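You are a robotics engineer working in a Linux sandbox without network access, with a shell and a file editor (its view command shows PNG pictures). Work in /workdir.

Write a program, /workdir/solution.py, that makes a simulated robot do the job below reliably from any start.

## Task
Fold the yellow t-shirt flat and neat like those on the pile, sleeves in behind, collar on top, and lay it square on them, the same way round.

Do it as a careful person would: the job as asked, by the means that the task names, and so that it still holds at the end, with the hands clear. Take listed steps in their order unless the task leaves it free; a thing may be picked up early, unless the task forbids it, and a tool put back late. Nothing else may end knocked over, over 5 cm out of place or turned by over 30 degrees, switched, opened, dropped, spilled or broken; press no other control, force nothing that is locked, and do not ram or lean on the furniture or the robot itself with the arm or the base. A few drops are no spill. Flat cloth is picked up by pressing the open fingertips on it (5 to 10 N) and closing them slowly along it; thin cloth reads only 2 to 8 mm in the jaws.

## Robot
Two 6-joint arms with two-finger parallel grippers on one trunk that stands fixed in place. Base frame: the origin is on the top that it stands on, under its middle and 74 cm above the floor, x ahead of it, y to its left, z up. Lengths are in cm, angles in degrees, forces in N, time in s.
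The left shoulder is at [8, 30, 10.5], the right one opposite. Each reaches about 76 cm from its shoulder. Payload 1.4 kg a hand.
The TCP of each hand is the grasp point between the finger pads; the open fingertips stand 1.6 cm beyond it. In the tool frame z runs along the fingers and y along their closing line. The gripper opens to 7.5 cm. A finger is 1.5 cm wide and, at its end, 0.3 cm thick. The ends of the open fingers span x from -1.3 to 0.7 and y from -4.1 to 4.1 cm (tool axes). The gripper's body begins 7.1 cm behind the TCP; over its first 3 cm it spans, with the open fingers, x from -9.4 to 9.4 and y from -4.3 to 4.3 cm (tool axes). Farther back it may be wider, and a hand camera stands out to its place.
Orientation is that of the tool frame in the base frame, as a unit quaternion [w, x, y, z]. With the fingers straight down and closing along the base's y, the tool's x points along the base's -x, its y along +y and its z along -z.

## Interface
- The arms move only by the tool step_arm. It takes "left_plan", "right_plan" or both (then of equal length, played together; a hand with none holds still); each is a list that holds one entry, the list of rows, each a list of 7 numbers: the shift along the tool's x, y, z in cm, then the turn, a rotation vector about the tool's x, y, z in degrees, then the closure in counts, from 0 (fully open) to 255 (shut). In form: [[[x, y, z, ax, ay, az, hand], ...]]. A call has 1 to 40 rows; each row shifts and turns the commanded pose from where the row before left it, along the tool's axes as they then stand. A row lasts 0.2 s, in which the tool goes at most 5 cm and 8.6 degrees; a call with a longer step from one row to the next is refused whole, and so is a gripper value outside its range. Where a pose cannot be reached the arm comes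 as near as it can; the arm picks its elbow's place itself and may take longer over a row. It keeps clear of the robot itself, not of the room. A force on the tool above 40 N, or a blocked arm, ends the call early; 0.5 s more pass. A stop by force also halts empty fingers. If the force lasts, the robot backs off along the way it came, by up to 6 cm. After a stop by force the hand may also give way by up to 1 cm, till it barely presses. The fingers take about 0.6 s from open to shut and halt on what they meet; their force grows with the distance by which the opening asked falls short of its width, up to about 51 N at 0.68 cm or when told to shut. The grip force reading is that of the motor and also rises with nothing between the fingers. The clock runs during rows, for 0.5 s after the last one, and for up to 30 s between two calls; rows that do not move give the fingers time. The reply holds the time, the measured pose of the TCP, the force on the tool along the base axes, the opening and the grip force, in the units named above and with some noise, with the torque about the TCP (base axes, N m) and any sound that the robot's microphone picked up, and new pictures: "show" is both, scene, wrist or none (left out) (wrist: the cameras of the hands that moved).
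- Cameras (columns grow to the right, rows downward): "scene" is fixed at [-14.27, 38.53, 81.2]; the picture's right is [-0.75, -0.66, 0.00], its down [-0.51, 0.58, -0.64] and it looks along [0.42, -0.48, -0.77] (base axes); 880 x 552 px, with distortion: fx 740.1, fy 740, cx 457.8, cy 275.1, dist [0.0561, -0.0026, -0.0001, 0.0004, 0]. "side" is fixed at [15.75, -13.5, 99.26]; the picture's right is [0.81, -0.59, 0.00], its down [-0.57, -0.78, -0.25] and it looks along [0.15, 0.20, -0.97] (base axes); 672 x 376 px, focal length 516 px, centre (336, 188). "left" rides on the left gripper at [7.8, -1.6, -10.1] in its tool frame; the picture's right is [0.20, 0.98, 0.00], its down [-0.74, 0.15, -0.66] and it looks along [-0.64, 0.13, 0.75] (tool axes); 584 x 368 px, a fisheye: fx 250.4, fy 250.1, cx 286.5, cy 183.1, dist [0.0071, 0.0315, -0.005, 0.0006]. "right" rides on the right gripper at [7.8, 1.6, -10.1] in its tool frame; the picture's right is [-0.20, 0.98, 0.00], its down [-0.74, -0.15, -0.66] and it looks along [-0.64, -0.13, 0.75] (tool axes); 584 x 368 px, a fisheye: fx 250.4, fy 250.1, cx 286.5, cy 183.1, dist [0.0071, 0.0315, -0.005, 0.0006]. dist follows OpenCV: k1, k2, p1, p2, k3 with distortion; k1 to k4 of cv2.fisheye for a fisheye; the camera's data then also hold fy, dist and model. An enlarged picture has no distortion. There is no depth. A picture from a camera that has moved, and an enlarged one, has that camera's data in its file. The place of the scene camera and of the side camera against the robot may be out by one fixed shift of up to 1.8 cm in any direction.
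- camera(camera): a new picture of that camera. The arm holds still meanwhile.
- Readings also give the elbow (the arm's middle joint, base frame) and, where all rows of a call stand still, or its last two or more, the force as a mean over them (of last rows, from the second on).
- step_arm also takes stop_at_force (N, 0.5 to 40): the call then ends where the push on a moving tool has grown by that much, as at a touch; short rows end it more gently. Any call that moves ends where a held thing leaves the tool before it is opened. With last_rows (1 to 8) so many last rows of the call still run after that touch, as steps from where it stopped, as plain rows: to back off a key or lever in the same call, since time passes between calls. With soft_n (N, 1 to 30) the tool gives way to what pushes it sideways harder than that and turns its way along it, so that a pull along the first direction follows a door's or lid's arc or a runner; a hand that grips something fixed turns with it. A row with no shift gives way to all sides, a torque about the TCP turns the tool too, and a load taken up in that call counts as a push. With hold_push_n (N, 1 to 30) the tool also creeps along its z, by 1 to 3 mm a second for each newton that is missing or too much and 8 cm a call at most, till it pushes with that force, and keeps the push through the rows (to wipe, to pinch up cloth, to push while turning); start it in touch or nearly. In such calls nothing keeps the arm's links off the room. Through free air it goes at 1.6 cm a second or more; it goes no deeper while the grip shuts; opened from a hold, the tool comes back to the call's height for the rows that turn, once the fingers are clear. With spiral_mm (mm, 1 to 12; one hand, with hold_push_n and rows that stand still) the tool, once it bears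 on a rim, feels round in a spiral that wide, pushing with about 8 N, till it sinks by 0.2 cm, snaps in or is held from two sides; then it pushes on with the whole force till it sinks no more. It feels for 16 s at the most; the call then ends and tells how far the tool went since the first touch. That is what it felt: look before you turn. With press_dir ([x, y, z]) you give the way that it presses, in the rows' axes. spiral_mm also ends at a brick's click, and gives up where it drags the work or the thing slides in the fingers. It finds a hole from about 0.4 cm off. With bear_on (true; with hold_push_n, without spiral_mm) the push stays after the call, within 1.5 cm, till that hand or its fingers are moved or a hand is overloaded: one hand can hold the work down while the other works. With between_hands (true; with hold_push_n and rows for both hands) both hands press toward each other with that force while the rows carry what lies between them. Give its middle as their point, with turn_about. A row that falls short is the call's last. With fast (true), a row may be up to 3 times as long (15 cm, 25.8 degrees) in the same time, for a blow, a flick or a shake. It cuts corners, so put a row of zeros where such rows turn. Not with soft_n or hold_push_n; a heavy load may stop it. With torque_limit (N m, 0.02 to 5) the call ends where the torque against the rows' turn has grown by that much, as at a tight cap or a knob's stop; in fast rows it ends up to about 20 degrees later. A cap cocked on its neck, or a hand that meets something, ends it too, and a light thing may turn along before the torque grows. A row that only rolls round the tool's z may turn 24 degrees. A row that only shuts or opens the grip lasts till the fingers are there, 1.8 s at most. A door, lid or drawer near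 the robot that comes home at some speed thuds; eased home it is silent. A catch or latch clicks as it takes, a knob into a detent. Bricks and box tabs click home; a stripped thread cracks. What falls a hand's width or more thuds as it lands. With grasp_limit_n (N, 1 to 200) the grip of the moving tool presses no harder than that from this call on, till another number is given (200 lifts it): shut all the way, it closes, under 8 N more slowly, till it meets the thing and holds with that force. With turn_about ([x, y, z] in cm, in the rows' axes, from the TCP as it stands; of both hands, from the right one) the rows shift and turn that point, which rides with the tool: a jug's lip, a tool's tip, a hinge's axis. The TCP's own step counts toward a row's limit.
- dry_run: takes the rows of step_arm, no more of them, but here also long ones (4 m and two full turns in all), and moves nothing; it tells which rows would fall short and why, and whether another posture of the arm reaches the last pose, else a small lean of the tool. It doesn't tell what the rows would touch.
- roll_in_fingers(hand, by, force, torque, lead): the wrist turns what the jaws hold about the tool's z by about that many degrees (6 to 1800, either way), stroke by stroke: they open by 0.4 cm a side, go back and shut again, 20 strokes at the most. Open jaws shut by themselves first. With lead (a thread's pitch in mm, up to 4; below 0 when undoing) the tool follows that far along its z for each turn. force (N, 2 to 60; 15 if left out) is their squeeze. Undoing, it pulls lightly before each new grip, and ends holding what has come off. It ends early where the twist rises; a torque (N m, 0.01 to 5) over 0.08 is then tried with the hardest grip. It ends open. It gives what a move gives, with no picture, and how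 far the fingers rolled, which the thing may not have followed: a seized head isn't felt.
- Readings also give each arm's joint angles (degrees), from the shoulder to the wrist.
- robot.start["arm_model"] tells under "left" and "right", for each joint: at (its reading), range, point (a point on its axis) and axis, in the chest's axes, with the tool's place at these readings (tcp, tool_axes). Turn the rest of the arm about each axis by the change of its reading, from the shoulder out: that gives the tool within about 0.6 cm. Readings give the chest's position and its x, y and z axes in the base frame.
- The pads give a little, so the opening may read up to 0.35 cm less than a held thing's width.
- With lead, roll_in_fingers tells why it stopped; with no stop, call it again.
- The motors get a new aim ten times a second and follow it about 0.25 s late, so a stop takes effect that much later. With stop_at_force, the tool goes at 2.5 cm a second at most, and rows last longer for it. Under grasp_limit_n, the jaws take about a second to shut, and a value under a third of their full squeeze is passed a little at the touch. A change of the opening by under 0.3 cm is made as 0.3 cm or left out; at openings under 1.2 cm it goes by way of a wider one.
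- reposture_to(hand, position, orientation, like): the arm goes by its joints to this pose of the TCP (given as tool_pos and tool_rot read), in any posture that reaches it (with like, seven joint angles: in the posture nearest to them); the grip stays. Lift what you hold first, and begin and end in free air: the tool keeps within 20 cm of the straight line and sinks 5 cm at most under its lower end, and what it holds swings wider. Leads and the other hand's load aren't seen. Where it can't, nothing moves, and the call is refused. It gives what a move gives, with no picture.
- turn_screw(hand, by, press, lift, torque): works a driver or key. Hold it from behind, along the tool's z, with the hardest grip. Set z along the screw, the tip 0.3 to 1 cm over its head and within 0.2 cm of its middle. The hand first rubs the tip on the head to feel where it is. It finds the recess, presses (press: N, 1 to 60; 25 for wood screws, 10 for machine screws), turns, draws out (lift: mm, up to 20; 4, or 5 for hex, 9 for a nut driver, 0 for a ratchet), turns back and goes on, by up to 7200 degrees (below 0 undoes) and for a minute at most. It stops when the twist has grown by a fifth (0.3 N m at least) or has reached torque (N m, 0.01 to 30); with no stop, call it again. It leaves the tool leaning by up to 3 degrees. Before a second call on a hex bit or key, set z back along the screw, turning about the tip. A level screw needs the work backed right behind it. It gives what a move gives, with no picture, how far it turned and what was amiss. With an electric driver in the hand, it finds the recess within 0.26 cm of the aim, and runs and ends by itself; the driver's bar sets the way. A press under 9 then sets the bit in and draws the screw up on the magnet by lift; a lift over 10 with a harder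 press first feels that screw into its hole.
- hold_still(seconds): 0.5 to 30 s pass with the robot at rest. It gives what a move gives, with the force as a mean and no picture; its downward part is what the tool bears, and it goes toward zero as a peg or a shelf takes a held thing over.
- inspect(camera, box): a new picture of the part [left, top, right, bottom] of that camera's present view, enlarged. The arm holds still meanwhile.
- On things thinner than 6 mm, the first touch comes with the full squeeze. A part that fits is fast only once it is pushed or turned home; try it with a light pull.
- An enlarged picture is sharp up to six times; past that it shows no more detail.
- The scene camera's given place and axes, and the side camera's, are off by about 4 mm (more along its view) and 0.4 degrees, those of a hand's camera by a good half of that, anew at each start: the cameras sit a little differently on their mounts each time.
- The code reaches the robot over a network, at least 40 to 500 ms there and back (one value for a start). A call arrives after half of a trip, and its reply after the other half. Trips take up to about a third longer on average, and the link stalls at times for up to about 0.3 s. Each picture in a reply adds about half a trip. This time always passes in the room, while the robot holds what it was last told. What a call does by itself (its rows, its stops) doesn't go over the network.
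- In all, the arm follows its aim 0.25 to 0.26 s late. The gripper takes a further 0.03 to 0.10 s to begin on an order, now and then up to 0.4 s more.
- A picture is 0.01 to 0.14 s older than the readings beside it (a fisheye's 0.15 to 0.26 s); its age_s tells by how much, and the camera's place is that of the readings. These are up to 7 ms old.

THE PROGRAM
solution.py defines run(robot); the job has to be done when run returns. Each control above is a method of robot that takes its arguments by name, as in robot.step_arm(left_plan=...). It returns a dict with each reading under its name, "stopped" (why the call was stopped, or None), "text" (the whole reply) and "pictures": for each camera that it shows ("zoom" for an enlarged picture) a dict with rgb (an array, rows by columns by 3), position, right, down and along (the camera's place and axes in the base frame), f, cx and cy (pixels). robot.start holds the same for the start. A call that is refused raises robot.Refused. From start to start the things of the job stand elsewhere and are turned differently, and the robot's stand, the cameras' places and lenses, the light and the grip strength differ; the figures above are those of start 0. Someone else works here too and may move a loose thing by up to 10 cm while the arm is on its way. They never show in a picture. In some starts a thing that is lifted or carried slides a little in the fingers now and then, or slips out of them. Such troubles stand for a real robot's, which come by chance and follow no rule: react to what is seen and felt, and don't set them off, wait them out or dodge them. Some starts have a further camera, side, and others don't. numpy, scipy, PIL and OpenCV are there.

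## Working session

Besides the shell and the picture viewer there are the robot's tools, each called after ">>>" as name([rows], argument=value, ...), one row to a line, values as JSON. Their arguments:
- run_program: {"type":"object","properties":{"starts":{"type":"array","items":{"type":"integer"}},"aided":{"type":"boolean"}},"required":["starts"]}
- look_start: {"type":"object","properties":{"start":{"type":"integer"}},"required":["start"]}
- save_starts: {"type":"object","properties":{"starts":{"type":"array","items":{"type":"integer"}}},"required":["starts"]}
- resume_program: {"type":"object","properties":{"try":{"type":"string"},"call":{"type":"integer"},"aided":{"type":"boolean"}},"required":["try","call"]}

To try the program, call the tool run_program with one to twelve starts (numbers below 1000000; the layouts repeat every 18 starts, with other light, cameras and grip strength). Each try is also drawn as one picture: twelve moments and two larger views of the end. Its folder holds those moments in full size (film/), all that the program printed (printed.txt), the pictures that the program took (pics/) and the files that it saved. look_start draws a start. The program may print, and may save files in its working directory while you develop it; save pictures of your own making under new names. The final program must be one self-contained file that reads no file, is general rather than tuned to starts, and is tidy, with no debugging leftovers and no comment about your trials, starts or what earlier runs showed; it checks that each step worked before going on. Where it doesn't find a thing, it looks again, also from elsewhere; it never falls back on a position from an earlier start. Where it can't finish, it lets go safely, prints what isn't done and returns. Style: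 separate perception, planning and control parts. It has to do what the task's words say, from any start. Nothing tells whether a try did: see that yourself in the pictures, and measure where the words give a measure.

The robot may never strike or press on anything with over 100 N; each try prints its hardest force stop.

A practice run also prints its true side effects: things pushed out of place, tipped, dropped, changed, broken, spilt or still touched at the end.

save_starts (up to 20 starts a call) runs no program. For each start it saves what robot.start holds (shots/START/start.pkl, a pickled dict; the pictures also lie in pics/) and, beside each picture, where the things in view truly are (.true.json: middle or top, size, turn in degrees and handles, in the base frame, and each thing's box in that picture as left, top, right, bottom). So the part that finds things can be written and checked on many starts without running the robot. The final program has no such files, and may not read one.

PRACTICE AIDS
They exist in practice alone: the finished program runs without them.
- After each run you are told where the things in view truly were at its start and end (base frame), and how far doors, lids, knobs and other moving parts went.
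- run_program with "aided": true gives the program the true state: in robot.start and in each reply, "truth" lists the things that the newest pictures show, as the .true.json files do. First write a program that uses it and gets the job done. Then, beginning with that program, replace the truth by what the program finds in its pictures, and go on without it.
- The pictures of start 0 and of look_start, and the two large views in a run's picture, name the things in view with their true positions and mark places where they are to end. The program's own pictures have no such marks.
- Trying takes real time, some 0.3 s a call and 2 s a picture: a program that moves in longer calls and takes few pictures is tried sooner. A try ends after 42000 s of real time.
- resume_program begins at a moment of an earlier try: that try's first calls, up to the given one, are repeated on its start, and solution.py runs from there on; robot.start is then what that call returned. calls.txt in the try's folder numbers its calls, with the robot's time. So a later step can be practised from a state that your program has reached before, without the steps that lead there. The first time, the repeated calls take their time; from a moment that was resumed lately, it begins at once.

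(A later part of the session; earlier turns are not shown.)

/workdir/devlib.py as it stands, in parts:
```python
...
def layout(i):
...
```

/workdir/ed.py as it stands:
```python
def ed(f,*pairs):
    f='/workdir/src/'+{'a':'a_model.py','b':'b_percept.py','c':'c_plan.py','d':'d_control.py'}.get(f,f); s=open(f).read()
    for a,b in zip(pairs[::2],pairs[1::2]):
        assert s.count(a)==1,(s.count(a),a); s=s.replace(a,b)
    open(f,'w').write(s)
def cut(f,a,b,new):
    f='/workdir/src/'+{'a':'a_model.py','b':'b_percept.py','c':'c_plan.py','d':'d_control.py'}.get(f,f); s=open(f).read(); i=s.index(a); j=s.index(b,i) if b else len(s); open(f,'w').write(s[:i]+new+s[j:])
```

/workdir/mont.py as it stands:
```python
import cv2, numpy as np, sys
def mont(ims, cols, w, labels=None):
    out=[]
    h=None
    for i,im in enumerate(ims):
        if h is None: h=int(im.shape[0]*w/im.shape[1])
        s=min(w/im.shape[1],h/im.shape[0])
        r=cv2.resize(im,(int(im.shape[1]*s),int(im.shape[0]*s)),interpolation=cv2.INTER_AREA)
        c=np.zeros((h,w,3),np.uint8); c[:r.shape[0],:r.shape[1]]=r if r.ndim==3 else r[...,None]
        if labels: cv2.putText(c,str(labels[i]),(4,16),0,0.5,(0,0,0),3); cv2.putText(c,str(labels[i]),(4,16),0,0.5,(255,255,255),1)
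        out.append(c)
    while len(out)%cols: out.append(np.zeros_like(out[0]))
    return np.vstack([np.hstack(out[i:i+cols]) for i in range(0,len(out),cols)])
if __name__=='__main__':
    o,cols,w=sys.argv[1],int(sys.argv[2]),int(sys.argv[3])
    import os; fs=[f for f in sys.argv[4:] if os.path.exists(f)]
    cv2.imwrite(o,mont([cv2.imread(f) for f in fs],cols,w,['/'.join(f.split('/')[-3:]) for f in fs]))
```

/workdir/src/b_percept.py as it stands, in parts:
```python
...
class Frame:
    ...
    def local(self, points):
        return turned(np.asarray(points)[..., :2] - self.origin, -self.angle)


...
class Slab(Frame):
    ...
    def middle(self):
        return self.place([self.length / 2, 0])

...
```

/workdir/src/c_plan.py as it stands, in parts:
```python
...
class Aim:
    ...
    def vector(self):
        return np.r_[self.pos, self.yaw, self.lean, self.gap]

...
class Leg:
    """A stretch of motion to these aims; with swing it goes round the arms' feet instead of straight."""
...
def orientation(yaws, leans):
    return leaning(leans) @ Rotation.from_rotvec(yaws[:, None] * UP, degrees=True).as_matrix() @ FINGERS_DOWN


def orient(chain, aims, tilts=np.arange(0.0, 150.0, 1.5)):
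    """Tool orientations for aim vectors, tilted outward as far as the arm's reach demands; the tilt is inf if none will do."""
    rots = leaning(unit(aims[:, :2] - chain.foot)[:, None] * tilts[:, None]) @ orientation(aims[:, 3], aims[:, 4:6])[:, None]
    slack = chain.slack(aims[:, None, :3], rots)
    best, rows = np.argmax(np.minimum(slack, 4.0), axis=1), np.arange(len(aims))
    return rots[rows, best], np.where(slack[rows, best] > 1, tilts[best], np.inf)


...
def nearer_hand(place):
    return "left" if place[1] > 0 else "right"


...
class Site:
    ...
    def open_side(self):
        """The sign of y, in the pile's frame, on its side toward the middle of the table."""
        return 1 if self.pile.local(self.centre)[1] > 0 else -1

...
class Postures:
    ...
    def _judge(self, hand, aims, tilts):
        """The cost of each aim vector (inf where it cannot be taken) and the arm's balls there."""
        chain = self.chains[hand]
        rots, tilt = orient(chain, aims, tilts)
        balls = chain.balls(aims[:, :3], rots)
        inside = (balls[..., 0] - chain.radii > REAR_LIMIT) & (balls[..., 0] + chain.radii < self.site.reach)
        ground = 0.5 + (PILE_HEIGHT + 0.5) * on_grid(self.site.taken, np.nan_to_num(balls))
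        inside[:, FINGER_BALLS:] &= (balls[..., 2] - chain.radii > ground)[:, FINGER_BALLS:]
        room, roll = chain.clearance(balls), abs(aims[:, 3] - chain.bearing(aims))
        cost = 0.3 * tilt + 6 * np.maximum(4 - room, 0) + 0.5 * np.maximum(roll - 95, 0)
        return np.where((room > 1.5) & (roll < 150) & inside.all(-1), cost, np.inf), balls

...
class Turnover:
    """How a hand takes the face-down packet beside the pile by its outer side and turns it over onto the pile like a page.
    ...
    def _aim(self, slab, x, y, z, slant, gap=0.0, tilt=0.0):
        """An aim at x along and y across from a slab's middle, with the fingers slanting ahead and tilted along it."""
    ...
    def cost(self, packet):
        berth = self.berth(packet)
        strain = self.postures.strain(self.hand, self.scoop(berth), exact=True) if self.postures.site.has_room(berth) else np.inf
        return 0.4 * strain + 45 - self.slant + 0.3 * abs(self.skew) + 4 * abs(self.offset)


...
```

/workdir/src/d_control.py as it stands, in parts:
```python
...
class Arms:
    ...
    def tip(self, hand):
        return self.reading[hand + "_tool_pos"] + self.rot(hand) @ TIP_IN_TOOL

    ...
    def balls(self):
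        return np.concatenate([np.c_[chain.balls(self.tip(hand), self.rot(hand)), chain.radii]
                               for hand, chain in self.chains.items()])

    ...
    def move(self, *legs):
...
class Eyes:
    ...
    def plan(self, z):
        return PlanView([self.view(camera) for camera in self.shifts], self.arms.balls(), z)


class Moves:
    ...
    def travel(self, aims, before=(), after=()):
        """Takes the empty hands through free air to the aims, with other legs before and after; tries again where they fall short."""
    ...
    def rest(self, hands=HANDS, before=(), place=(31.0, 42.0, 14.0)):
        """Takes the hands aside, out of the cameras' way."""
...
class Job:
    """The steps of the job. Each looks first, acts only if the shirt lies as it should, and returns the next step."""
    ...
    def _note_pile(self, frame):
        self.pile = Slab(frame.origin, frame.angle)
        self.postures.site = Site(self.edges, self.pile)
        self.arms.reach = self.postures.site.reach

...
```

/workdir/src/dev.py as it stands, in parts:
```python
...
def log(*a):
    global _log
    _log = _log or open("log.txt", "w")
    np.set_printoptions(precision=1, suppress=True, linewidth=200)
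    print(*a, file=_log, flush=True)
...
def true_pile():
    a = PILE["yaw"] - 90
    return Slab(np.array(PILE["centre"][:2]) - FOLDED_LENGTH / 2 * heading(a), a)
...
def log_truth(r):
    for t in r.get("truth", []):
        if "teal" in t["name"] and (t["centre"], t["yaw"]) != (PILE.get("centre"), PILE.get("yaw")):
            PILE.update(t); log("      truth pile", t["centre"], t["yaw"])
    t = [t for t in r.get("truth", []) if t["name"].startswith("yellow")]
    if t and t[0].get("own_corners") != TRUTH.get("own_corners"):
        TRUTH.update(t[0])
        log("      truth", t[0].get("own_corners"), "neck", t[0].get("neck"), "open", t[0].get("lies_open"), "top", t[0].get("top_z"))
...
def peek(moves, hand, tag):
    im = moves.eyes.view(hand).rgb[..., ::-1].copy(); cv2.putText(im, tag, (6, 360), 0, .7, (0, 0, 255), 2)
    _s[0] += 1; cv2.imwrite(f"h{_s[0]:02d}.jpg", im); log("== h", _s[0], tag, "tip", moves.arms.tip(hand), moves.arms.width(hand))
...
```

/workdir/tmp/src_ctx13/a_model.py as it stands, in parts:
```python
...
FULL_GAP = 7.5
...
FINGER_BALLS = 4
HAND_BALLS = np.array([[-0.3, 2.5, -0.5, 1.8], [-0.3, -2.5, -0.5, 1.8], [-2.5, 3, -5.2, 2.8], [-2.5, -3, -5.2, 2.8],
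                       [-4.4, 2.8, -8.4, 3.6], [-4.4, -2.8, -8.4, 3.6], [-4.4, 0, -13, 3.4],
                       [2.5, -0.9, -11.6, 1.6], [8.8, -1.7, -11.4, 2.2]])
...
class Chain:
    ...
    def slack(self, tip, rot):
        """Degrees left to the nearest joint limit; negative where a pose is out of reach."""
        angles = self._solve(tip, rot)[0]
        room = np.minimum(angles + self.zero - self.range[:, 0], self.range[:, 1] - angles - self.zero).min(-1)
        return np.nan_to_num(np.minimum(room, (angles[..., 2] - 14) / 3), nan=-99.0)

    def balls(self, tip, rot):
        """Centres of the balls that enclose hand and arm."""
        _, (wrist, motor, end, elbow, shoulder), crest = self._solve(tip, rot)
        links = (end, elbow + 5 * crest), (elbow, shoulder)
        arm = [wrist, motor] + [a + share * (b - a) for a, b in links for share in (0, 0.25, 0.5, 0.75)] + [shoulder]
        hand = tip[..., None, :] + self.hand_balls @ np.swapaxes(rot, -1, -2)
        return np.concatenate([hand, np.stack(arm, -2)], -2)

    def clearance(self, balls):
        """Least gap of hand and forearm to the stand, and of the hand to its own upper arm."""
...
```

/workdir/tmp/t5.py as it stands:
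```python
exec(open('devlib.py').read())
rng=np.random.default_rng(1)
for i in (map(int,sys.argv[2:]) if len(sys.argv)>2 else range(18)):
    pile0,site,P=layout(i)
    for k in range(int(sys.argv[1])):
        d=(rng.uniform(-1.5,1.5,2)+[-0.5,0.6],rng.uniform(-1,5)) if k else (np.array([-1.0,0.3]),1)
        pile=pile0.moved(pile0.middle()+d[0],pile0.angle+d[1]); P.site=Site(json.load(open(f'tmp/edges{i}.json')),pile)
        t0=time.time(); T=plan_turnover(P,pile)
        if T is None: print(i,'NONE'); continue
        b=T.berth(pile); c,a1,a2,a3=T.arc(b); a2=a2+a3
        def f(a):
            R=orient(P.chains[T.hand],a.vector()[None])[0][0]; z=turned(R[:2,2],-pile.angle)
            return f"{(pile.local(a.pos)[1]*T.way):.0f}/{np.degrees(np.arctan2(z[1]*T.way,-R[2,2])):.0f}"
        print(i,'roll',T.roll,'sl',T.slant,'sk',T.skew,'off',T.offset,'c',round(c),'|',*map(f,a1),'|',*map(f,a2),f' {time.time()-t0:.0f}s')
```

```bash
cd /workdir && cp -r src tmp/src_ctx14 && for s in 133 169; do echo "#### $s"; awk '/STEP check_packet/{p=1} p' runs/043_start$s/log.txt | grep -v "picture" | cut -c1-200 | head -75; done
```

```text
#### 133
STEP check_packet 203.1
   slab [ 36.3 -24.4] 106.9 packet 22.0x19.7 tp-0.6 sk-0.5 ov0.3 f0.94 c0.2
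== s17 packet []
NOTE flaw 0.5
t=206.0 rows 7 sim 2.9 real 2 
    left aim [ 10.4  55.2  35.8 -20.8   0.   45.    0. ] err [-0.5  0.1  0.1] w 0.0 F [0.6, -0.8, -0.8]
== s18 pile 56 0.83 [1.4 2. ] 2.0 []
t=208.7 rows 8 sim 2.7 real 2 
    left aim [14.5 48.   9.2 67.  -3.9 -9.2  0. ] err [-0.2 -0.1 -0.3] w 0.0 F [-1.2, -2.0, -1.4]
NOTE relocate 0.53 0.94
== s19 pile [-0.5  1.2] 4.3 []
NOTE correction [-1.6 -0.4  2.  -2.4  0.8  0.8]
t=210.5 rows 4 sim 1.8 real 1 
    left aim [ 31.   42.   14.  -10.    0.    0.    4.5] err [ 0.2 -0.5 -0.1] w 4.55 F [-2.5, -2.0, -3.5]
    right aim [ 31.  -42.   14.   10.    0.    0.    4.5] err [-0.1  0.4  0.1] w 4.53 F [-2.3, 0.7, -1.9]
NOTE turnover (1, 45, 0, np.float64(16.5))
STEP carry 210.5
NOTE berth [ 24.5 -32.7] 127.58326809110076
t=217.8 rows 5 sim 7.3 real 5 
    right aim [ 32.  -14.2   5.5  76.2   0.    0.    7.5] err [-1.  -0.1  0.8] w 7.45 F [-0.9, -0.1, -0.1]
t=219.5 rows 5 sim 1.7 real 20 
    right aim [ 32.  -14.2  -0.5  76.2   0.    0.    7.5] err [-0.2  0.4  1.5] w 7.43 F [-1.6, 1.4, 8.2]
      truth [[30.1, -24.1, 1.9], [40.3, -20.0, 2.3], [30.3, -16.5, 1.4], [36.1, -14.1, 0.3]] neck [37.1, -23.7, 0.2] open 0.29 top 4.2
t=222.9 rows 14 sim 3.4 real 103 
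    right aim [ 21.4  17.4  -1.4 -21.    0.    0.    7.5] err [0.6 0.4 2.8] w 7.45 F [-1.3, -5.9, 6.0]
      truth [[13.3, 18.2, 1.8], [17.0, 7.9, 2.1], [20.8, 17.8, 1.4], [23.1, 11.9, 0.4]] neck [13.4, 11.1, 0.2] open 0.29 top 4.3
t=224.8 rows 6 sim 1.9 real 57 
    right aim [ 21.2  17.8   7.1 -21.    0.    0.    7.5] err [ 0.2 -0.  -0.4] w 7.45 F [2.3, 5.5, 2.5]
      truth [[13.1, 18.5, 1.8], [16.8, 8.0, 2.0], [20.6, 17.9, 1.5], [22.9, 11.8, 1.0]] neck [13.2, 11.3, 0.2] open 0.29 top 4.3
t=226.9 rows 7 sim 2.1 real 7 
    right aim [ 31.  -42.   14.   10.    0.    0.    4.5] err [ 0.8  0.1 -0. ] w 4.53 F [1.7, -1.5, 1.9]
STEP carry 226.9
t=228.9 rows 6 sim 2.0 real 1 
    left aim [20.3 12.6  8.  69.3 -3.5 -9.4  0. ] err [0.2 0.1 0.2] w 0.0 F [2.3, -0.8, 1.7]
NOTE relocate 0.67 1.1
   slab [13.3 11. ] 18.8 close 22.0x19.7 tp-0.6 sk-0.5 ov0.3 f0.94 c0.2
== s20 close []
   ON PILE [[24.2, -29.4], [31.9, -37.3], [31.2, -26.8], [35.9, -31.3], [27.3, -35.9]] {'centre': [24.5, 14.8, 1.2], 'corners': [[12.5, 21.2, 0.7], [16.5, 4.1, 1.2], [36.4, 8.8, 1.6], [31.1, 26.4, 1.0
NOTE berth [ 5.7 -9.4] 39.48815735052108
t=231.4 rows 7 sim 2.5 real 2 
    left aim [ 21.   13.8   5.9 -47.3   0.    0.    7.5] err [-0.6  0.4  0.5] w 7.5 F [0.0, 0.3, -0.5]
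t=233.1 rows 5 sim 1.7 real 18 
    left aim [ 21.   13.8  -0.1 -47.3   0.    0.    7.5] err [-0.2  0.1  0.9] w 7.5 F [0.5, 1.0, 6.9]
      truth [[13.2, 18.5, 1.8], [16.6, 8.2, 1.4], [20.6, 17.9, 1.3], [22.9, 11.8, 0.9]] neck [13.2, 11.3, 0.2] open 0.29 top 4.5
t=234.7 rows 5 sim 1.6 real 50 
    left aim [ 19.1  23.5   0.1 -89.9   0.    0.    7.5] err [ 1.2 -1.4  0.7] w 7.5 F [1.2, -3.8, 6.6]
      truth [[16.6, 30.2, 1.8], [13.2, 20.1, 1.4], [22.3, 25.4, 1.2], [20.4, 19.0, 1.0]] neck [12.4, 24.5, 0.2] open 0.29 top 4.4
t=236.3 rows 5 sim 1.6 real 42 
    left aim [ 18.9  23.6   8.  -89.9   0.    0.    7.5] err [ 0.6 -0.6 -0.5] w 7.5 F [0.4, 1.4, -0.7]
      truth [[16.2, 31.5, 1.8], [12.4, 21.1, 1.5], [21.5, 26.4, 1.4], [19.6, 20.1, 1.1]] neck [11.9, 25.7, 0.2] open 0.29 top 4.5
STEP carry 236.3
t=239.1 rows 10 sim 2.8 real 57 
    left aim [20.3 18.6  8.  69.3 -3.5 -9.4  0. ] err [ 0.5 -0.   0. ] w 0.0 F [1.6, -0.5, 1.2]
NOTE relocate 0.58 1.07
   slab [11.8 25.7] -19.5 close 22.0x19.7 tp-0.6 sk-0.5 ov0.3 f0.94 c0.2
== s21 close []
   ON PILE [[21.5, -16.3], [22.4, -27.3], [28.4, -18.7], [29.4, -25.2], [20.0, -23.4]] {'centre': [22.8, 21.5, 1.1], 'corners': [[10.0, 18.2, 1.1], [28.3, 9.4, 1.7], [35.3, 26.4, 0.9], [17.5, 34.0, 0.
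NOTE berth [ 1.6 -3. ] 1.2020981303854796
t=241.1 rows 5 sim 2.0 real 40 
    left aim [22.  22.   6.  18.5  0.   0.   7.5] err [-0.7 -0.1  0.3] w 7.5 F [-0.4, 0.8, 1.2]
t=242.8 rows 5 sim 1.7 real 44 
    left aim [22.  22.  -0.  18.5  0.   0.   7.5] err [-0.2 -0.2  0.9] w 7.5 F [-0.1, 0.0, 9.9]
      truth [[16.2, 31.5, 1.8], [12.5, 21.2, 1.5], [21.5, 26.4, 0.6], [19.7, 20.0, 0.9]] neck [11.9, 25.7, 0.2] open 0.29 top 4.6
t=244.0 rows 3 sim 1.2 real 40 
    left aim [21.6 25.3  0.  17.2  0.   0.   7.5] err [ 0.3 -1.4  0.8] w 7.5 F [1.6, -4.1, 7.7]
      truth [[16.3, 33.3, 1.8], [12.6, 23.0, 1.5], [21.6, 28.3, 0.4], [19.8, 21.9, 0.9]] neck [12.0, 27.5, 0.2] open 0.29 top 4.5
t=245.7 rows 5 sim 1.7 real 47 
    left aim [21.3 25.2  8.  17.2  0.   0.   7.5] err [ 0.6 -0.2 -0.5] w 7.5 F [-0.3, 0.5, -1.3]
      truth [[16.3, 34.2, 1.8], [12.4, 23.9, 1.5], [21.5, 29.1, 0.9], [19.5, 22.7, 1.1]] neck [11.9, 28.5, 0.2] open 0.29 top 4.5
STEP carry 245.7
t=247.6 rows 6 sim 1.9 real 44 
    left aim [20.3 21.6  8.  69.3 -3.5 -9.4  0. ] err [0.5 0.2 0. ] w 0.0 F [0.9, -0.3, 1.0]
NOTE relocate 0.59 1.14
   slab [11.9 28.6] -20.8 close 22.0x19.7 tp-0.6 sk-0.5 ov0.3 f0.94 c0.2
== s22 close []
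#### 169
STEP check_packet 190.2
   slab [ 34.8 -23.1] 109.7 packet 21.4x19.6 tp-0.5 sk-0.6 ov0.4 f0.94 c0.0
== s15 packet []
NOTE flaw 0.57
t=195.1 rows 12 sim 4.9 real 3 
    left aim [ 13.5  52.7  34.7 173.8  15.   45.    0. ] err [ 0.1  0.7 -0.3] w 0.0 F [0.4, -0.3, -0.3]
== s16 pile 55 0.82 [-0.7  2.3] 2.8 []
t=198.6 rows 9 sim 3.5 real 2 
    left aim [12.8 49.2  9.2 67.8 -3.8 -9.3  0. ] err [0.5 0.  0.4] w 0.0 F [-0.6, 1.2, 0.0]
NOTE relocate 0.48 0.88
== s17 pile [-0.2  1.9] 3.7 []
NOTE correction [-2.8  0.2  1.1  0.8  1.4  1.6]
t=201.2 rows 4 sim 2.6 real 2 
    left aim [ 31.   42.   14.  -10.    0.    0.    4.5] err [ 0.6 -0.1 -0.3] w 4.51 F [-2.1, -2.1, -1.0]
    right aim [ 31.  -42.   14.   10.    0.    0.    4.5] err [-0.1 -0.   0.1] w 4.51 F [-3.7, 1.3, -1.0]
NOTE turnover (1, 45, 0, np.float64(16.5))
STEP carry 201.2
NOTE berth [ 22.7 -32.8] 130.9833716722876
t=208.9 rows 5 sim 7.7 real 5 
    right aim [ 30.2 -13.2   5.5  79.6   0.    0.    7.5] err [-0.4 -0.2  0.5] w 7.5 F [-0.2, 0.5, 1.3]
t=210.8 rows 5 sim 1.9 real 14 
    right aim [ 30.2 -13.2  -0.5  79.6   0.    0.    7.5] err [-0.2  0.1  1.4] w 7.48 F [0.1, 2.4, 7.0]
      truth [[29.8, -23.3, 2.8], [38.9, -18.9, 1.2], [28.3, -15.5, 0.8], [35.0, -13.1, 0.2]] neck [35.3, -21.6, 0.2] open 0.28 top 4.6
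t=214.5 rows 14 sim 3.7 real 91 
    right aim [ 21.8  17.7  -1.4 -17.6   0.    0.    7.5] err [ 0.3 -0.4  2.8] w 7.5 F [-1.4, -7.2, 5.5]
      truth [[13.5, 16.5, 2.7], [17.7, 7.2, 1.1], [21.5, 17.7, 0.8], [23.6, 10.8, 0.3]] neck [15.0, 10.8, 0.2] open 0.28 top 4.5
t=216.6 rows 6 sim 2.1 real 60 
    right aim [ 21.6  17.8   7.  -17.6   0.    0.    7.5] err [ 0.3 -0.2 -1.1] w 7.5 F [0.9, -0.4, -0.5]
      truth [[13.4, 17.3, 2.7], [17.3, 7.7, 1.1], [21.4, 18.1, 1.0], [23.3, 11.2, 0.5]] neck [14.8, 11.5, 0.2] open 0.28 top 4.3
t=219.0 rows 7 sim 2.4 real 5 
    right aim [ 31.  -42.   14.   10.    0.    0.    4.5] err [0.3 0.1 0.4] w 4.54 F [1.8, -2.0, 2.2]
STEP carry 219.0
t=221.3 rows 6 sim 2.3 real 2 
    left aim [20.6 13.   8.  68.7 -3.6 -9.3  0. ] err [ 0.4  0.4 -0.2] w 0.0 F [2.2, -0.2, 1.0]
NOTE relocate 0.63 1.07
   slab [14.5 11.1] 20.9 close 21.4x19.6 tp-0.5 sk-0.6 ov0.4 f0.94 c0.0
== s18 close []
   ON PILE [[24.9, -30.3], [32.5, -37.4], [31.8, -26.2], [36.5, -31.7], [28.7, -35.0]] {'centre': [25.0, 14.9, 1.2], 'corners': [[12.6, 20.1, 2.2], [16.8, 3.9, 1.1], [36.6, 9.0, 2.2], [31.3, 26.3, 0.7
t=223.8 rows 4 sim 2.5 real 1 
    left aim [23.  11.2  8.  68.7 -3.6 -9.3  0. ] err [-0.1  0.6 -0.3] w 0.0 F [-1.4, 2.2, -1.7]
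NOTE relocate 0.66 1.13
   slab [14.3 11.2] 19.7 close 21.4x19.6 tp-0.5 sk-0.6 ov0.4 f0.94 c0.0
== s19 close []
   ON PILE [[24.9, -30.3], [32.5, -37.4], [31.8, -26.2], [36.5, -31.7], [28.7, -35.0]] {'centre': [25.0, 14.9, 1.2], 'corners': [[12.6, 20.1, 2.2], [16.8, 3.9, 1.1], [36.6, 9.0, 2.2], [31.3, 26.3, 0.7
NOTE berth [ 6.1 -9.4] 40.98538370820688
t=227.0 rows 7 sim 3.2 real 2 
    left aim [ 21.8  14.    5.8 -45.5   0.    0.    7.5] err [-0.3  0.5  0.6] w 7.48 F [-0.4, -0.2, -0.1]
t=229.0 rows 5 sim 2.0 real 19 
    left aim [ 21.8  14.   -0.2 -45.5   0.    0.    7.5] err [0.1 0.2 1. ] w 7.45 F [0.2, 0.3, 5.1]
      truth [[13.4, 17.3, 2.7], [17.3, 7.8, 1.1], [21.4, 18.1, 0.9], [23.3, 11.2, 0.5]] neck [14.8, 11.5, 0.2] open 0.28 top 4.6
t=230.9 rows 5 sim 1.9 real 60 
    left aim [ 19.6  23.9   0.1 -89.7   0.    0.    7.5] err [ 1.5 -1.4  0.7] w 7.45 F [-0.2, -3.2, 6.6]
      truth [[16.3, 30.4, 2.6], [13.2, 20.5, 1.1], [23.0, 25.6, 0.9], [20.0, 19.2, 0.5]] neck [13.6, 24.9, 0.2] open 0.28 top 4.5
t=232.8 rows 5 sim 1.9 real 53 
    left aim [ 19.7  24.    8.  -89.7   0.    0.    7.5] err [ 0.9 -0.3 -0.5] w 7.48 F [0.3, -0.6, -0.8]
      truth [[15.9, 32.1, 2.6], [12.2, 22.1, 1.0], [22.3, 27.0, 1.1], [19.0, 20.7, 0.5]] neck [12.9, 26.6, 0.2] open 0.28 top 4.3
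STEP carry 232.8
t=235.8 rows 10 sim 3.0 real 65 
    left aim [20.6 19.   8.  68.7 -3.6 -9.3  0. ] err [0.6 0.1 0. ] w 0.0 F [1.0, -0.5, 0.7]
NOTE relocate 0.58 1.11
   slab [12.2 26.8] -21.4 close 21.4x19.6 tp-0.5 sk-0.6 ov0.4 f0.94 c0.0
== s20 close []
   ON PILE [[20.9, -15.9], [21.8, -26.5], [28.9, -17.8], [28.6, -24.9], [20.6, -22.1]] {'centre': [22.8, 22.2, 1.2], 'corners': [[9.3, 19.3, 0.9], [27.4, 10.0, 2.3], [35.2, 26.2, 0.7], [17.3, 34.5, 2.
NOTE berth [ 1.2 -2.6] -0.15892025236968266
t=238.5 rows 5 sim 2.7 real 52 
    left aim [22.2 23.   6.  21.7  0.   0.   7.5] err [-0.9 -0.   0.6] w 7.5 F [0.5, 1.5, 0.2]
t=240.4 rows 5 sim 1.9 real 50 
    left aim [22.2 23.  -0.  21.7  0.   0.   7.5] err [-0.2 -0.1  1. ] w 7.5 F [0.2, 0.5, 7.9]
      truth [[16.0, 32.1, 2.6], [12.2, 22.1, 1.0], [22.3, 27.0, 0.8], [19.0, 20.7, 0.5]] neck [12.9, 26.6, 0.2] open 0.28 top 4.4
t=241.9 rows 3 sim 1.5 real 51 
    left aim [22.1 25.9  0.  21.9  0.   0.   7.5] err [ 0.2 -1.5  0.8] w 7.5 F [1.4, -3.4, 6.1]
      truth [[15.9, 33.1, 2.6], [12.4, 23.0, 1.0], [22.4, 28.2, 0.5], [19.2, 21.8, 0.5]] neck [13.0, 27.5, 0.2] open 0.28 top 4.5
t=243.8 rows 5 sim 1.9 real 56 
    left aim [21.9 25.7  8.  21.9  0.   0.   7.5] err [ 1.  -0.1 -0.4] w 7.5 F [-0.4, 0.3, -1.5]
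      truth [[15.9, 34.3, 2.5], [12.4, 24.1, 1.0], [22.4, 29.3, 0.9], [19.2, 22.9, 0.5]] neck [13.0, 28.6, 0.2] open 0.28 top 4.2
```

```bash
cd /workdir && ls runs/043_start169 runs/043_start169/film | head -80; cat tmp/edges7.json; python mont.py tmp/a.jpg 2 880 shots/7/pics/*scene.png shots/7/pics/*left.png
```

```text
runs/043_start169:
calls.txt
film
film.png
h01.jpg
h02.jpg
h03.jpg
h04.jpg
h05.jpg
h06.jpg
h07.jpg
log.txt
pics
printed.txt
s01.jpg
s01.npz
s02.jpg
s02.npz
s03.jpg
s03.npz
s04.jpg
s04.npz
s05.jpg
s05.npz
s06.jpg
s06.npz
s07.jpg
s07.npz
s08.jpg
s08.npz
s09.jpg
s09.npz
s10.jpg
s10.npz
s11.jpg
s11.npz
s12.jpg
s12.npz
s13.jpg
s13.npz
s14.jpg
s14.npz
s15.jpg
s15.npz
s16.jpg
s16.npz
s17.jpg
s17.npz
s18.jpg
s18.npz
s19.jpg
s19.npz
s20.jpg
s20.npz
s21.jpg
s21.npz
s22.jpg
s22.npz
s23.jpg
s23.npz
s24.jpg
s24.npz
solution.py

runs/043_start169/film:
00_0s.png
01_13s.png
02_29s.png
03_47s.png
04_75s.png
05_108s.png
06_131s.png
07_153s.png
08_174s.png
09_221s.png
10_263s.png
11_319s.png
[44.75, -39.5, 79.75]
```

View /workdir/tmp/a.jpg

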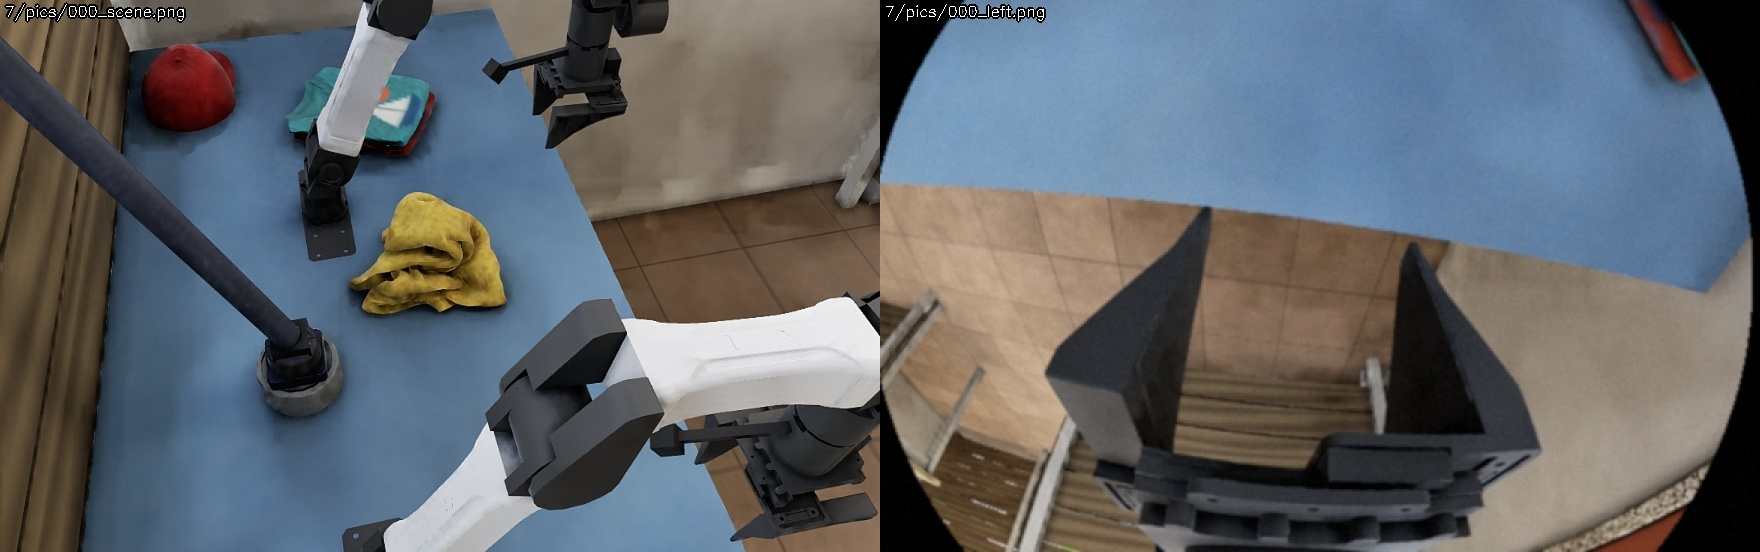

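```bash
cd /workdir && cat exp/lib.py | head -40; cat build.py; cat > tmp/q2.py <<'E'
exec(open('devlib.py').read())
pile,site,P=layout(7)
ch=P.chains['left']; print(ch.foot,ch.shoulder,ch.links,ch.range,ch.wrist_in_tool, pile.local(ch.foot))
for roll in (1,-1):
  T=Turnover(P,pile,'left',1,roll,45,0,16.5)
  for y in (-11,-12,-13,-14,-15):
    row=[]
    for sl in (10,0,-10,-20,-30):
        a=T._aim(pile,1.4,y,10.5,sl); v=a.vector()[None]; R=orientation(v[:,3],v[:,4:6])
        b=ch.balls(v[:,:3],R)
        row.append(f"{sl}: slack {ch.slack(v[:,:3],R)[0]:.0f} room {ch.clearance(b)[0]:.1f} rear {(b[0,:,0]-ch.radii).min():.0f}")
    print(roll,y,' | '.join(row))
E
python tmp/q2.py; python tmp/t5.py 3 7 9
```

```text
def observer(job, target, frm=(30.0, -22.0), z=17.0):
    d = angle_of(np.array(target) - frm)
    a = job.postures.near({"right": Aim(at_height(frm, z), d, tuple(55 * heading(d)), 7.5)})
    job.travel(a)
def hang_test(job, packet, at, inward, deep, slant, hang, gap=7.5, hand="left", q=None, end_slant=20, pull=1.0):
    """at: rim point; inward: direction into the packet"""
    ch = job.arms.chains[hand]; b = ch.bearing(at); d = heading(inward)
    yaw = b + wrapped(inward + 90 - b, 180)
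    A = lambda x, z, s=0, g=0.0: {hand: Aim(at_height(at + x * d, z), yaw, tuple(s * d), g)}
    c, s = np.cos(np.radians(slant)), np.sin(np.radians(slant))
    x0 = min(deep - gap / 2 * c, gap / 2 * c - 0.6)
    job.approach(A(x0, 2.5 + gap / 2 * s, slant, gap), 7)
    job.arms.move(Leg(job.pressed(A(x0, 0.6 + gap / 2 * s, slant, gap)), seconds=0.6), Leg(job.pressed(A(x0, 0.6 + gap / 2 * s, slant, gap))),
                  Leg(job.pressed(A(deep, 0.7, slant)), seconds=0.8), Leg(job.pressed(A(deep, 0.7, slant))), Leg(A(deep, 3, slant), seconds=0.4))
    job.eyes.view(hand)
    job.arms.move(Leg(A(deep + 3, 9, slant / 2), 14), Leg(A(deep + 8, hang - 1), 14), Leg(A(deep + hang - 3, hang + 5), 14), Leg(A(deep + hang - 3, hang + 5), seconds=0.6))
    job.eyes.view("right")
    job.arms.move(*(Leg(A(deep + hang - 2 - (hang - 2 + pull) * np.sin(np.radians(t)), 1.2 + (hang - 2) * np.cos(np.radians(t)), end_slant * t / 90), 12) for t in (0, 25, 50, 70, 90)))
    job.eyes.view("right")
    job.rest([hand], [Leg(A(deep - pull - 3, 2.6, end_slant, 6), seconds=0.6), Leg(A(-pull - 3, 3.5, end_slant, 6), 10), Leg(A(-pull - 3, 9, 0, 6), 20)])
    job.rest()
    return look(job, packet.angle, "after", 1.6)
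def ridge_test(job, strip, crease, times, hand="left", end_slant=20, pull=1.0, each=3.2):
    ch = job.arms.chains[hand]; at = strip.place([crease, 0]); b = ch.bearing(at); d = heading(strip.angle)
    yaw = b + wrapped(strip.angle + 90 - b, 180)
    A = lambda x, z, s=0, g=0.0: {hand: Aim(at_height(at + x * d, z), yaw, tuple(-s * d), g)}
    P = job.pressed
    job.approach(A(0, 1, 0, 7.5), 7)
    for i in range(times):
        job.arms.move(*([Leg(A(0, 1.6), seconds=0.4), Leg(A(0, 1.6, 0, 7.5))] if i else []), Leg(P(A(0, 0.2, 0, 7.5)), seconds=0.4), Leg(P(A(0, 0.2, 0, 7.5))), Leg(P(A(0, 0.2)), seconds=0.8), Leg(P(A(0, 0.2))))
        job.eyes.view(hand)
    hang = crease - each * times
    job.arms.move(Leg(A(0, hang + 5), 14), Leg(A(0, hang + 5), seconds=0.6))
    job.eyes.view("right")
    x0 = -6
    job.arms.move(Leg(A(x0 - 2, hang + 3), 14), *(Leg(A(x0 + (hang - 2 + pull) * np.sin(np.radians(t)), 1.2 + (hang - 2) * np.cos(np.radians(t)), end_slant * t / 90), 12) for t in (0, 25, 50, 70, 90)))
    x = x0 + hang - 2 + pull
    job.eyes.view(hand)
    job.rest([hand], [Leg(A(x + 3, 2.6, end_slant, 6), seconds=0.6), Leg(A(x + 10, 3.5, end_slant, 6), 10), Leg(A(x + 10, 9, 0, 6), 20)])
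    job.rest()
import glob,sys
src=''.join(open(f).read()+'\n' for f in sorted(glob.glob('/workdir/src/[a-d]_*.py')))
if 'final' in sys.argv:
    src=''.join(l for l in src.splitlines(True) if not l.rstrip().endswith('# dev')).rstrip()+'\n'
else:
    src+=open('/workdir/src/dev.py').read()
    for a in sys.argv[1:]: src+=open(a).read()
open('/workdir/solution.py','w').write(src)
[ 6. 30.] (np.float64(2.000099997500125), np.float64(10.48)) [26.4 25.2  7.4] [[-148.  173.]
 [ -88.  118.]
 [   2.  175.]
 [ -88.   88.]
 [   2.  178.]
 [-118.  118.]] [ -4.1   0.  -18.2] [ 12.8 -22. ]
1 -11 10: slack 5 room 0.6 rear -13 | 0: slack 3 room 1.0 rear -9 | -10: slack -1 room 1.4 rear -6 | -20: slack -5 room 1.9 rear -3 | -30: slack -9 room 2.5 rear 0
1 -12 10: slack 4 room -0.4 rear -14 | 0: slack 1 room 0.0 rear -10 | -10: slack -2 room 0.5 rear -6 | -20: slack -5 room 1.0 rear -3 | -30: slack -9 room 1.6 rear -1
1 -13 10: slack 2 room -1.3 rear -15 | 0: slack -0 room -0.8 rear -11 | -10: slack -3 room -0.4 rear -7 | -20: slack -6 room 0.1 rear -4 | -30: slack -9 room 0.7 rear -1
1 -14 10: slack -0 room -2.2 rear -16 | 0: slack -2 room -1.8 rear -12 | -10: slack -4 room -1.2 rear -8 | -20: slack -7 room -0.7 rear -5 | -30: slack -10 room -0.2 rear -2
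1 -15 10: slack -3 room -3.1 rear -17 | 0: slack -3 room -2.6 rear -13 | -10: slack -5 room -2.1 rear -9 | -20: slack -8 room -1.5 rear -6 | -30: slack -10 room -1.0 rear -3
-1 -11 10: slack 5 room 0.6 rear 1 | 0: slack 3 room 1.0 rear -1 | -10: slack -1 room 1.4 rear -1 | -20: slack -5 room 1.9 rear -1 | -30: slack -9 room 2.5 rear 0
-1 -12 10: slack 4 room -0.4 rear 1 | 0: slack 1 room 0.0 rear -0 | -10: slack -2 room 0.5 rear -1 | -20: slack -5 room 1.0 rear -1 | -30: slack -9 room 1.6 rear 0
-1 -13 10: slack 2 room -1.3 rear -0 | 0: slack -0 room -0.8 rear 0 | -10: slack -3 room -0.4 rear -1 | -20: slack -6 room 0.1 rear -1 | -30: slack -9 room 0.7 rear -0
-1 -14 10: slack -0 room -2.2 rear -1 | 0: slack -2 room -1.8 rear 1 | -10: slack -4 room -1.2 rear -0 | -20: slack -7 room -0.7 rear -1 | -30: slack -10 room -0.2 rear -0
-1 -15 10: slack -3 room -3.1 rear -2 | 0: slack -3 room -2.6 rear 0 | -10: slack -5 room -2.1 rear -0 | -20: slack -8 room -1.5 rear -1 | -30: slack -10 room -1.0 rear -0
7 roll 1 sl 45 sk 0 off 19.5 c 15 | -23/32 -14/0 -13/-2 -9/13 -9/10 -10/0 -9/5 | -8/5 -3/-5 1/-17 4/-20 5/-17 13/-10 13/0  6s
7 roll 1 sl 45 sk 0 off 19.5 c 11 | -23/47 -15/0 -13/4 -10/10 -9/0 -12/-5 -10/5 | -8/0 -4/-10 1/-17 4/-19 5/-15 13/-9 13/5  7s
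7 roll 1 sl 45 sk 0 off 18.0 c 12 | -23/32 -14/0 -13/-0 -9/10 -9/8 -9/-0 -9/3 | -8/3 -3/-10 1/-17 4/-19 5/-17 13/-10 13/0  6s
9 roll -1 sl 45 sk 0 off -18.0 c 6 | -23/52 -15/0 -13/9 -13/7 -11/8 -11/5 -11/3 | -9/0 -4/-10 1/-15 4/-17 5/-15 13/-9 13/5  6s
9 roll -1 sl 45 sk 0 off -18.0 c 5 | -23/47 -14/0 -13/12 -13/7 -11/10 -11/5 -11/1 | -9/0 -4/-10 1/-15 4/-17 5/-15 13/-9 13/5  6s
9 roll -1 sl 45 sk 0 off -19.5 c 9 | -23/42 -15/0 -13/6 -11/8 -9/5 -9/-0 -10/3 | -9/0 -4/-10 1/-17 4/-19 5/-15 13/-9 13/5  7s
```

```bash
cd /workdir && cat > tmp/e.py <<'E'
from ed import *
ed('a','''    def balls(self, tip, rot):
        """Centres of the balls that enclose hand and arm."""''','''    def balls(self, tip, rot, gap=FULL_GAP):
        """Centres of the balls that enclose hand and arm."""''',
'''        hand = tip[..., None, :] + self.hand_balls @ np.swapaxes(rot, -1, -2)
''','''        inward = np.sign(self.hand_balls) * [0, 1, 0] * (np.arange(len(HAND_BALLS)) < FINGER_BALLS)[:, None]
        closed = np.minimum((FULL_GAP - np.asarray(gap)) / 2, 2.3)[..., None, None]
        hand = tip[..., None, :] + (self.hand_balls - closed * inward) @ np.swapaxes(rot, -1, -2)
''')
ed('c','''        balls = chain.balls(aims[:, :3], rots)
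        inside''','''        balls = chain.balls(aims[:, :3], rots, aims[:, 6])
        inside''')
E
PYTHONPATH=. python tmp/e.py; cat > tmp/q2.py <<'E'
exec(open('devlib.py').read())
for L in (7,9):
 pile,site,P=layout(L)
 hand=nearer_hand(pile.middle()); ch=P.chains[hand]; print(L,pile.local(ch.foot))
 for roll in (1,-1):
  for skew in (-40,-30,-20,-10,0,10,20,30,40):
    sc=[]
    for off in (15,18,21,24):
        off=off*(1 if L==7 else -1)
        best=None
        for sl in (45,40,35,30):
            T=Turnover(P,pile,hand,-site.open_side(),roll,sl,skew,off)
            if T.cost(pile)<np.inf: best=sl; break
        sc.append(best)
    row=[]
    for y in (-13,-14):
      for sl in (10,0,-10):
        v=np.array([T._aim(pile,x*(1 if L==7 else -1),y,10.0,sl).vector() for x in (-2,1,4,7,10,13)]); R=orientation(v[:,3],v[:,4:6])
        b=ch.balls(v[:,:3],R,v[:,6])
        row.append(f"{ch.slack(v[:,:3],R).min():3.0f}/{ch.clearance(b).min():4.1f}")
    print(roll,skew,sc,' | '.join(row))
E
python tmp/q2.py
```

```text
7 [ 12.8 -22. ]
1 -40 [None, None, None, None]  -5/-0.6 |  -6/ 0.3 |  -8/ 1.1 |  -5/-1.4 |  -6/-0.2 |  -8/ 0.4
1 -30 [None, None, None, None]  -2/-0.2 |  -2/ 0.8 |  -4/ 1.5 |  -4/-0.7 |  -4/ 0.1 |  -4/ 0.5
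1 -20 [None, None, 35, 30]  -1/ 0.0 |  -1/ 1.2 |  -3/ 1.5 |  -4/-0.4 |  -3/ 0.2 |  -4/ 0.5
1 -10 [None, None, 45, 40]   0/ 0.4 |  -1/ 1.2 |  -3/ 1.6 |  -2/-0.1 |  -2/ 0.2 |  -4/ 0.6
1 0 [None, None, 45, 45]   1/ 0.8 |  -1/ 1.2 |  -3/ 1.5 |  -1/-0.1 |  -3/ 0.2 |  -5/ 0.5
1 10 [None, None, 45, 45]  -2/ 0.6 |  -3/ 1.0 |  -5/ 1.3 |  -5/-0.3 |  -5/ 0.0 |  -7/ 0.4
1 20 [None, None, 45, 45] -20/ 0.8 |  -7/ 1.0 |  -8/ 1.3 | -26/-0.1 | -10/ 0.1 | -10/ 0.4
1 30 [None, None, None, 45] -36/ 0.7 | -21/ 1.2 | -12/ 1.4 | -41/-0.0 | -24/ 0.3 | -13/ 0.5
1 40 [None, None, None, None] -46/-0.2 | -32/ 0.9 | -21/ 1.5 | -50/-0.9 | -35/ 0.2 | -23/ 0.5
-1 -40 [None, None, None, None] -55/-0.1 | -43/ 1.1 | -32/ 1.4 | -57/-0.9 | -45/ 0.2 | -34/ 0.5
-1 -30 [None, None, None, None] -50/ 0.6 | -38/ 1.2 | -27/ 1.4 | -53/-0.1 | -40/ 0.2 | -29/ 0.4
-1 -20 [None, None, None, None] -44/ 0.7 | -31/ 1.0 | -20/ 1.3 | -47/-0.2 | -34/ 0.0 | -23/ 0.3
-1 -10 [None, None, None, None] -35/ 0.6 | -23/ 1.0 | -13/ 1.3 | -40/-0.3 | -26/ 0.0 | -15/ 0.3
-1 0 [None, None, None, None] -24/ 0.9 | -12/ 1.2 |  -3/ 1.4 | -29/-0.1 | -15/ 0.2 |  -6/ 0.5
-1 10 [None, None, None, None]  -8/ 0.1 |  -1/ 1.2 |  -2/ 1.6 | -13/-0.4 |  -2/ 0.3 |  -4/ 0.6
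-1 20 [None, None, None, None]  -1/-0.7 |  -1/ 0.6 |  -3/ 1.6 |  -4/-1.2 |  -3/ 0.0 |  -4/ 0.6
-1 30 [None, None, None, None]  -2/-1.7 |  -2/-0.6 |  -3/ 0.5 |  -5/-2.3 |  -4/-1.2 |  -4/-0.2
-1 40 [None, None, None, None]  -2/-2.6 |  -3/-1.6 |  -4/-0.6 |  -4/-3.3 |  -4/-2.3 |  -5/-1.4
9 [ 10.8 -25.1]
1 -40 [None, None, None, None]   1/ 0.0 |  -1/ 1.0 |  -3/ 1.9 |   0/-0.9 |  -1/ 0.1 |  -3/ 1.1
1 -30 [None, None, None, None]   3/ 0.6 |   1/ 1.9 |  -1/ 3.0 |   2/-0.2 |   1/ 1.1 |  -2/ 2.2
1 -20 [None, None, None, None]   6/ 1.3 |   3/ 2.7 |   0/ 4.0 |   4/ 0.6 |   2/ 2.0 |  -0/ 3.3
1 -10 [None, None, None, None]  -1/ 2.0 |   5/ 3.5 |   1/ 4.6 |  -4/ 1.3 |   3/ 2.8 |   0/ 3.7
1 0 [None, None, None, None] -14/ 2.5 |  -6/ 4.1 |   0/ 4.5 | -17/ 1.9 |  -8/ 3.2 |  -1/ 3.5
1 10 [None, None, None, None] -25/ 2.9 | -16/ 4.1 |  -8/ 4.4 | -29/ 2.3 | -18/ 3.1 | -10/ 3.5
1 20 [None, None, None, None] -35/ 3.0 | -24/ 4.1 | -15/ 4.4 | -38/ 2.5 | -27/ 3.1 | -17/ 3.4
1 30 [None, None, None, None] -42/ 2.9 | -32/ 3.9 | -22/ 4.5 | -45/ 2.1 | -34/ 3.2 | -24/ 3.5
1 40 [None, None, None, None] -49/ 2.3 | -38/ 3.4 | -28/ 4.4 | -51/ 1.5 | -40/ 2.6 | -30/ 3.6
-1 -40 [None, None, None, 45] -34/ 2.2 | -23/ 3.3 | -13/ 4.2 | -38/ 1.5 | -25/ 2.5 | -15/ 3.3
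-1 -30 [None, None, None, 45] -21/ 2.9 | -10/ 3.9 |  -8/ 4.4 | -25/ 2.2 | -13/ 3.2 |  -9/ 3.5
-1 -20 [None, None, 45, 45]  -4/ 3.0 |  -2/ 4.1 |  -4/ 4.4 |  -7/ 2.5 |  -3/ 3.1 |  -5/ 3.4
-1 -10 [None, 45, 45, 45]   5/ 2.9 |   2/ 4.1 |  -1/ 4.4 |   3/ 2.3 |   1/ 3.1 |  -2/ 3.4
-1 0 [None, 45, 45, 45]   8/ 2.6 |   4/ 4.2 |   1/ 4.5 |   6/ 2.0 |   3/ 3.2 |  -0/ 3.5
-1 10 [None, 45, 45, 45]   7/ 2.3 |   5/ 3.8 |   1/ 4.6 |   5/ 1.7 |   3/ 3.1 |   0/ 3.7
-1 20 [None, 40, 35, 30]   6/ 2.2 |   3/ 3.5 |  -0/ 4.4 |   4/ 1.6 |   2/ 2.8 |  -0/ 3.7
-1 30 [None, 30, None, None]   1/ 2.0 |  -2/ 3.1 |  -5/ 4.1 |   0/ 1.4 |  -2/ 2.4 |  -5/ 3.4
-1 40 [None, None, None, None]  -5/ 1.7 |  -6/ 2.8 |  -9/ 3.7 |  -5/ 1.0 |  -7/ 2.1 |  -9/ 2.9
```

```bash
cd /workdir && cat > exp/near.py <<'E'

def run(robot):
    log_truth(robot.start)
    job = Job(robot); job.moves.rest(); job.eyes.plan(0.0); job._note_pile(true_pile())
    T = Turnover(job.postures, job.pile, "left", 1, 1, 45, 0, 19.5); ch = job.arms.chains["left"]
    for y in (-11.5, -12.5, -13.5, -14.5):
        try:
            job.moves.travel({"left": T._aim(job.pile, 18, -14.5, 10.0, 0)})
            for x in (9, 5, 1.4, -2):
                a = T._aim(job.pile, x, y, 10.0, 0); v = a.vector()[None]; R, t = orient(ch, v)
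                log("PLAN", x, y, "tilt", t, "slack", ch.slack(v[:, :3], R), "room", ch.clearance(ch.balls(v[:, :3], R, 0.0)))
                job.arms.move(Leg({"left": a}, 11))
                if x == 1.4: peek(job.moves, "left", f"y{y}")
            job.arms.move(Leg({"left": T._aim(job.pile, -2, -8, 13, 0)}, 11))
        except Interrupted as e:
            log("TROUBLE", e)
        job.moves.rest(["left"])
E
python build.py exp/near.py
```

```text
(no output)
```

>>> run_program(starts=[7], aided=true)

```text
start 7: the program crashed; ended at 22 s after 22 calls; force stops 0; side effects: none; picture: runs/044_start7/film.png
truly, at the start (base frame, cm): yellow t-shirt middle [19.2, 14.5, 3.6], its own corners (two of the hem, then the upper outer ends) [[19.7, 15.4, 2.4], [19.1, 16.0, 0.1], [17.9, 9.9, 0.1], [15.8, 24.2, 0.1]], the middle of its top edge [12.2, 15.0, 0.5], 18% lying open; folded teal t-shirt middle [14.0, 50.5, 3.1], turned 65.0 degrees; folded red t-shirt middle [14.6, 50.7, 1.0], turned 63.0 degrees
truly, at the end (base frame, cm): yellow t-shirt middle [19.2, 14.5, 3.6], its own corners (two of the hem, then the upper outer ends) [[19.7, 15.4, 2.4], [19.1, 16.0, 0.1], [17.9, 9.9, 0.1], [15.8, 24.2, 0.1]], the middle of its top edge [12.2, 15.0, 0.5], 18% lying open; folded teal t-shirt middle [14.0, 50.5, 3.1], turned 65.0 degrees; folded red t-shirt middle [14.6, 50.7, 1.0], turned 63.0 degrees; sun cap middle [-13.0, 64.0, 4.7], turned 160.0 degrees
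Traceback (most recent call last):
  File "solution.py", line 2075, in run
    job.moves.rest(["left"])
    ~~~~~~~~~~~~~~^^^^^^^^^^
  File "solution.py", line 1541, in rest
    self.travel(aims, before)
    ~~~~~~~~~~~^^^^^^^^^^^^^^
  File "solution.py", line 1535, in travel
    raise Interrupted("a hand does not get where it should")
<run_path>.Interrupted: a hand does not get where it should
```

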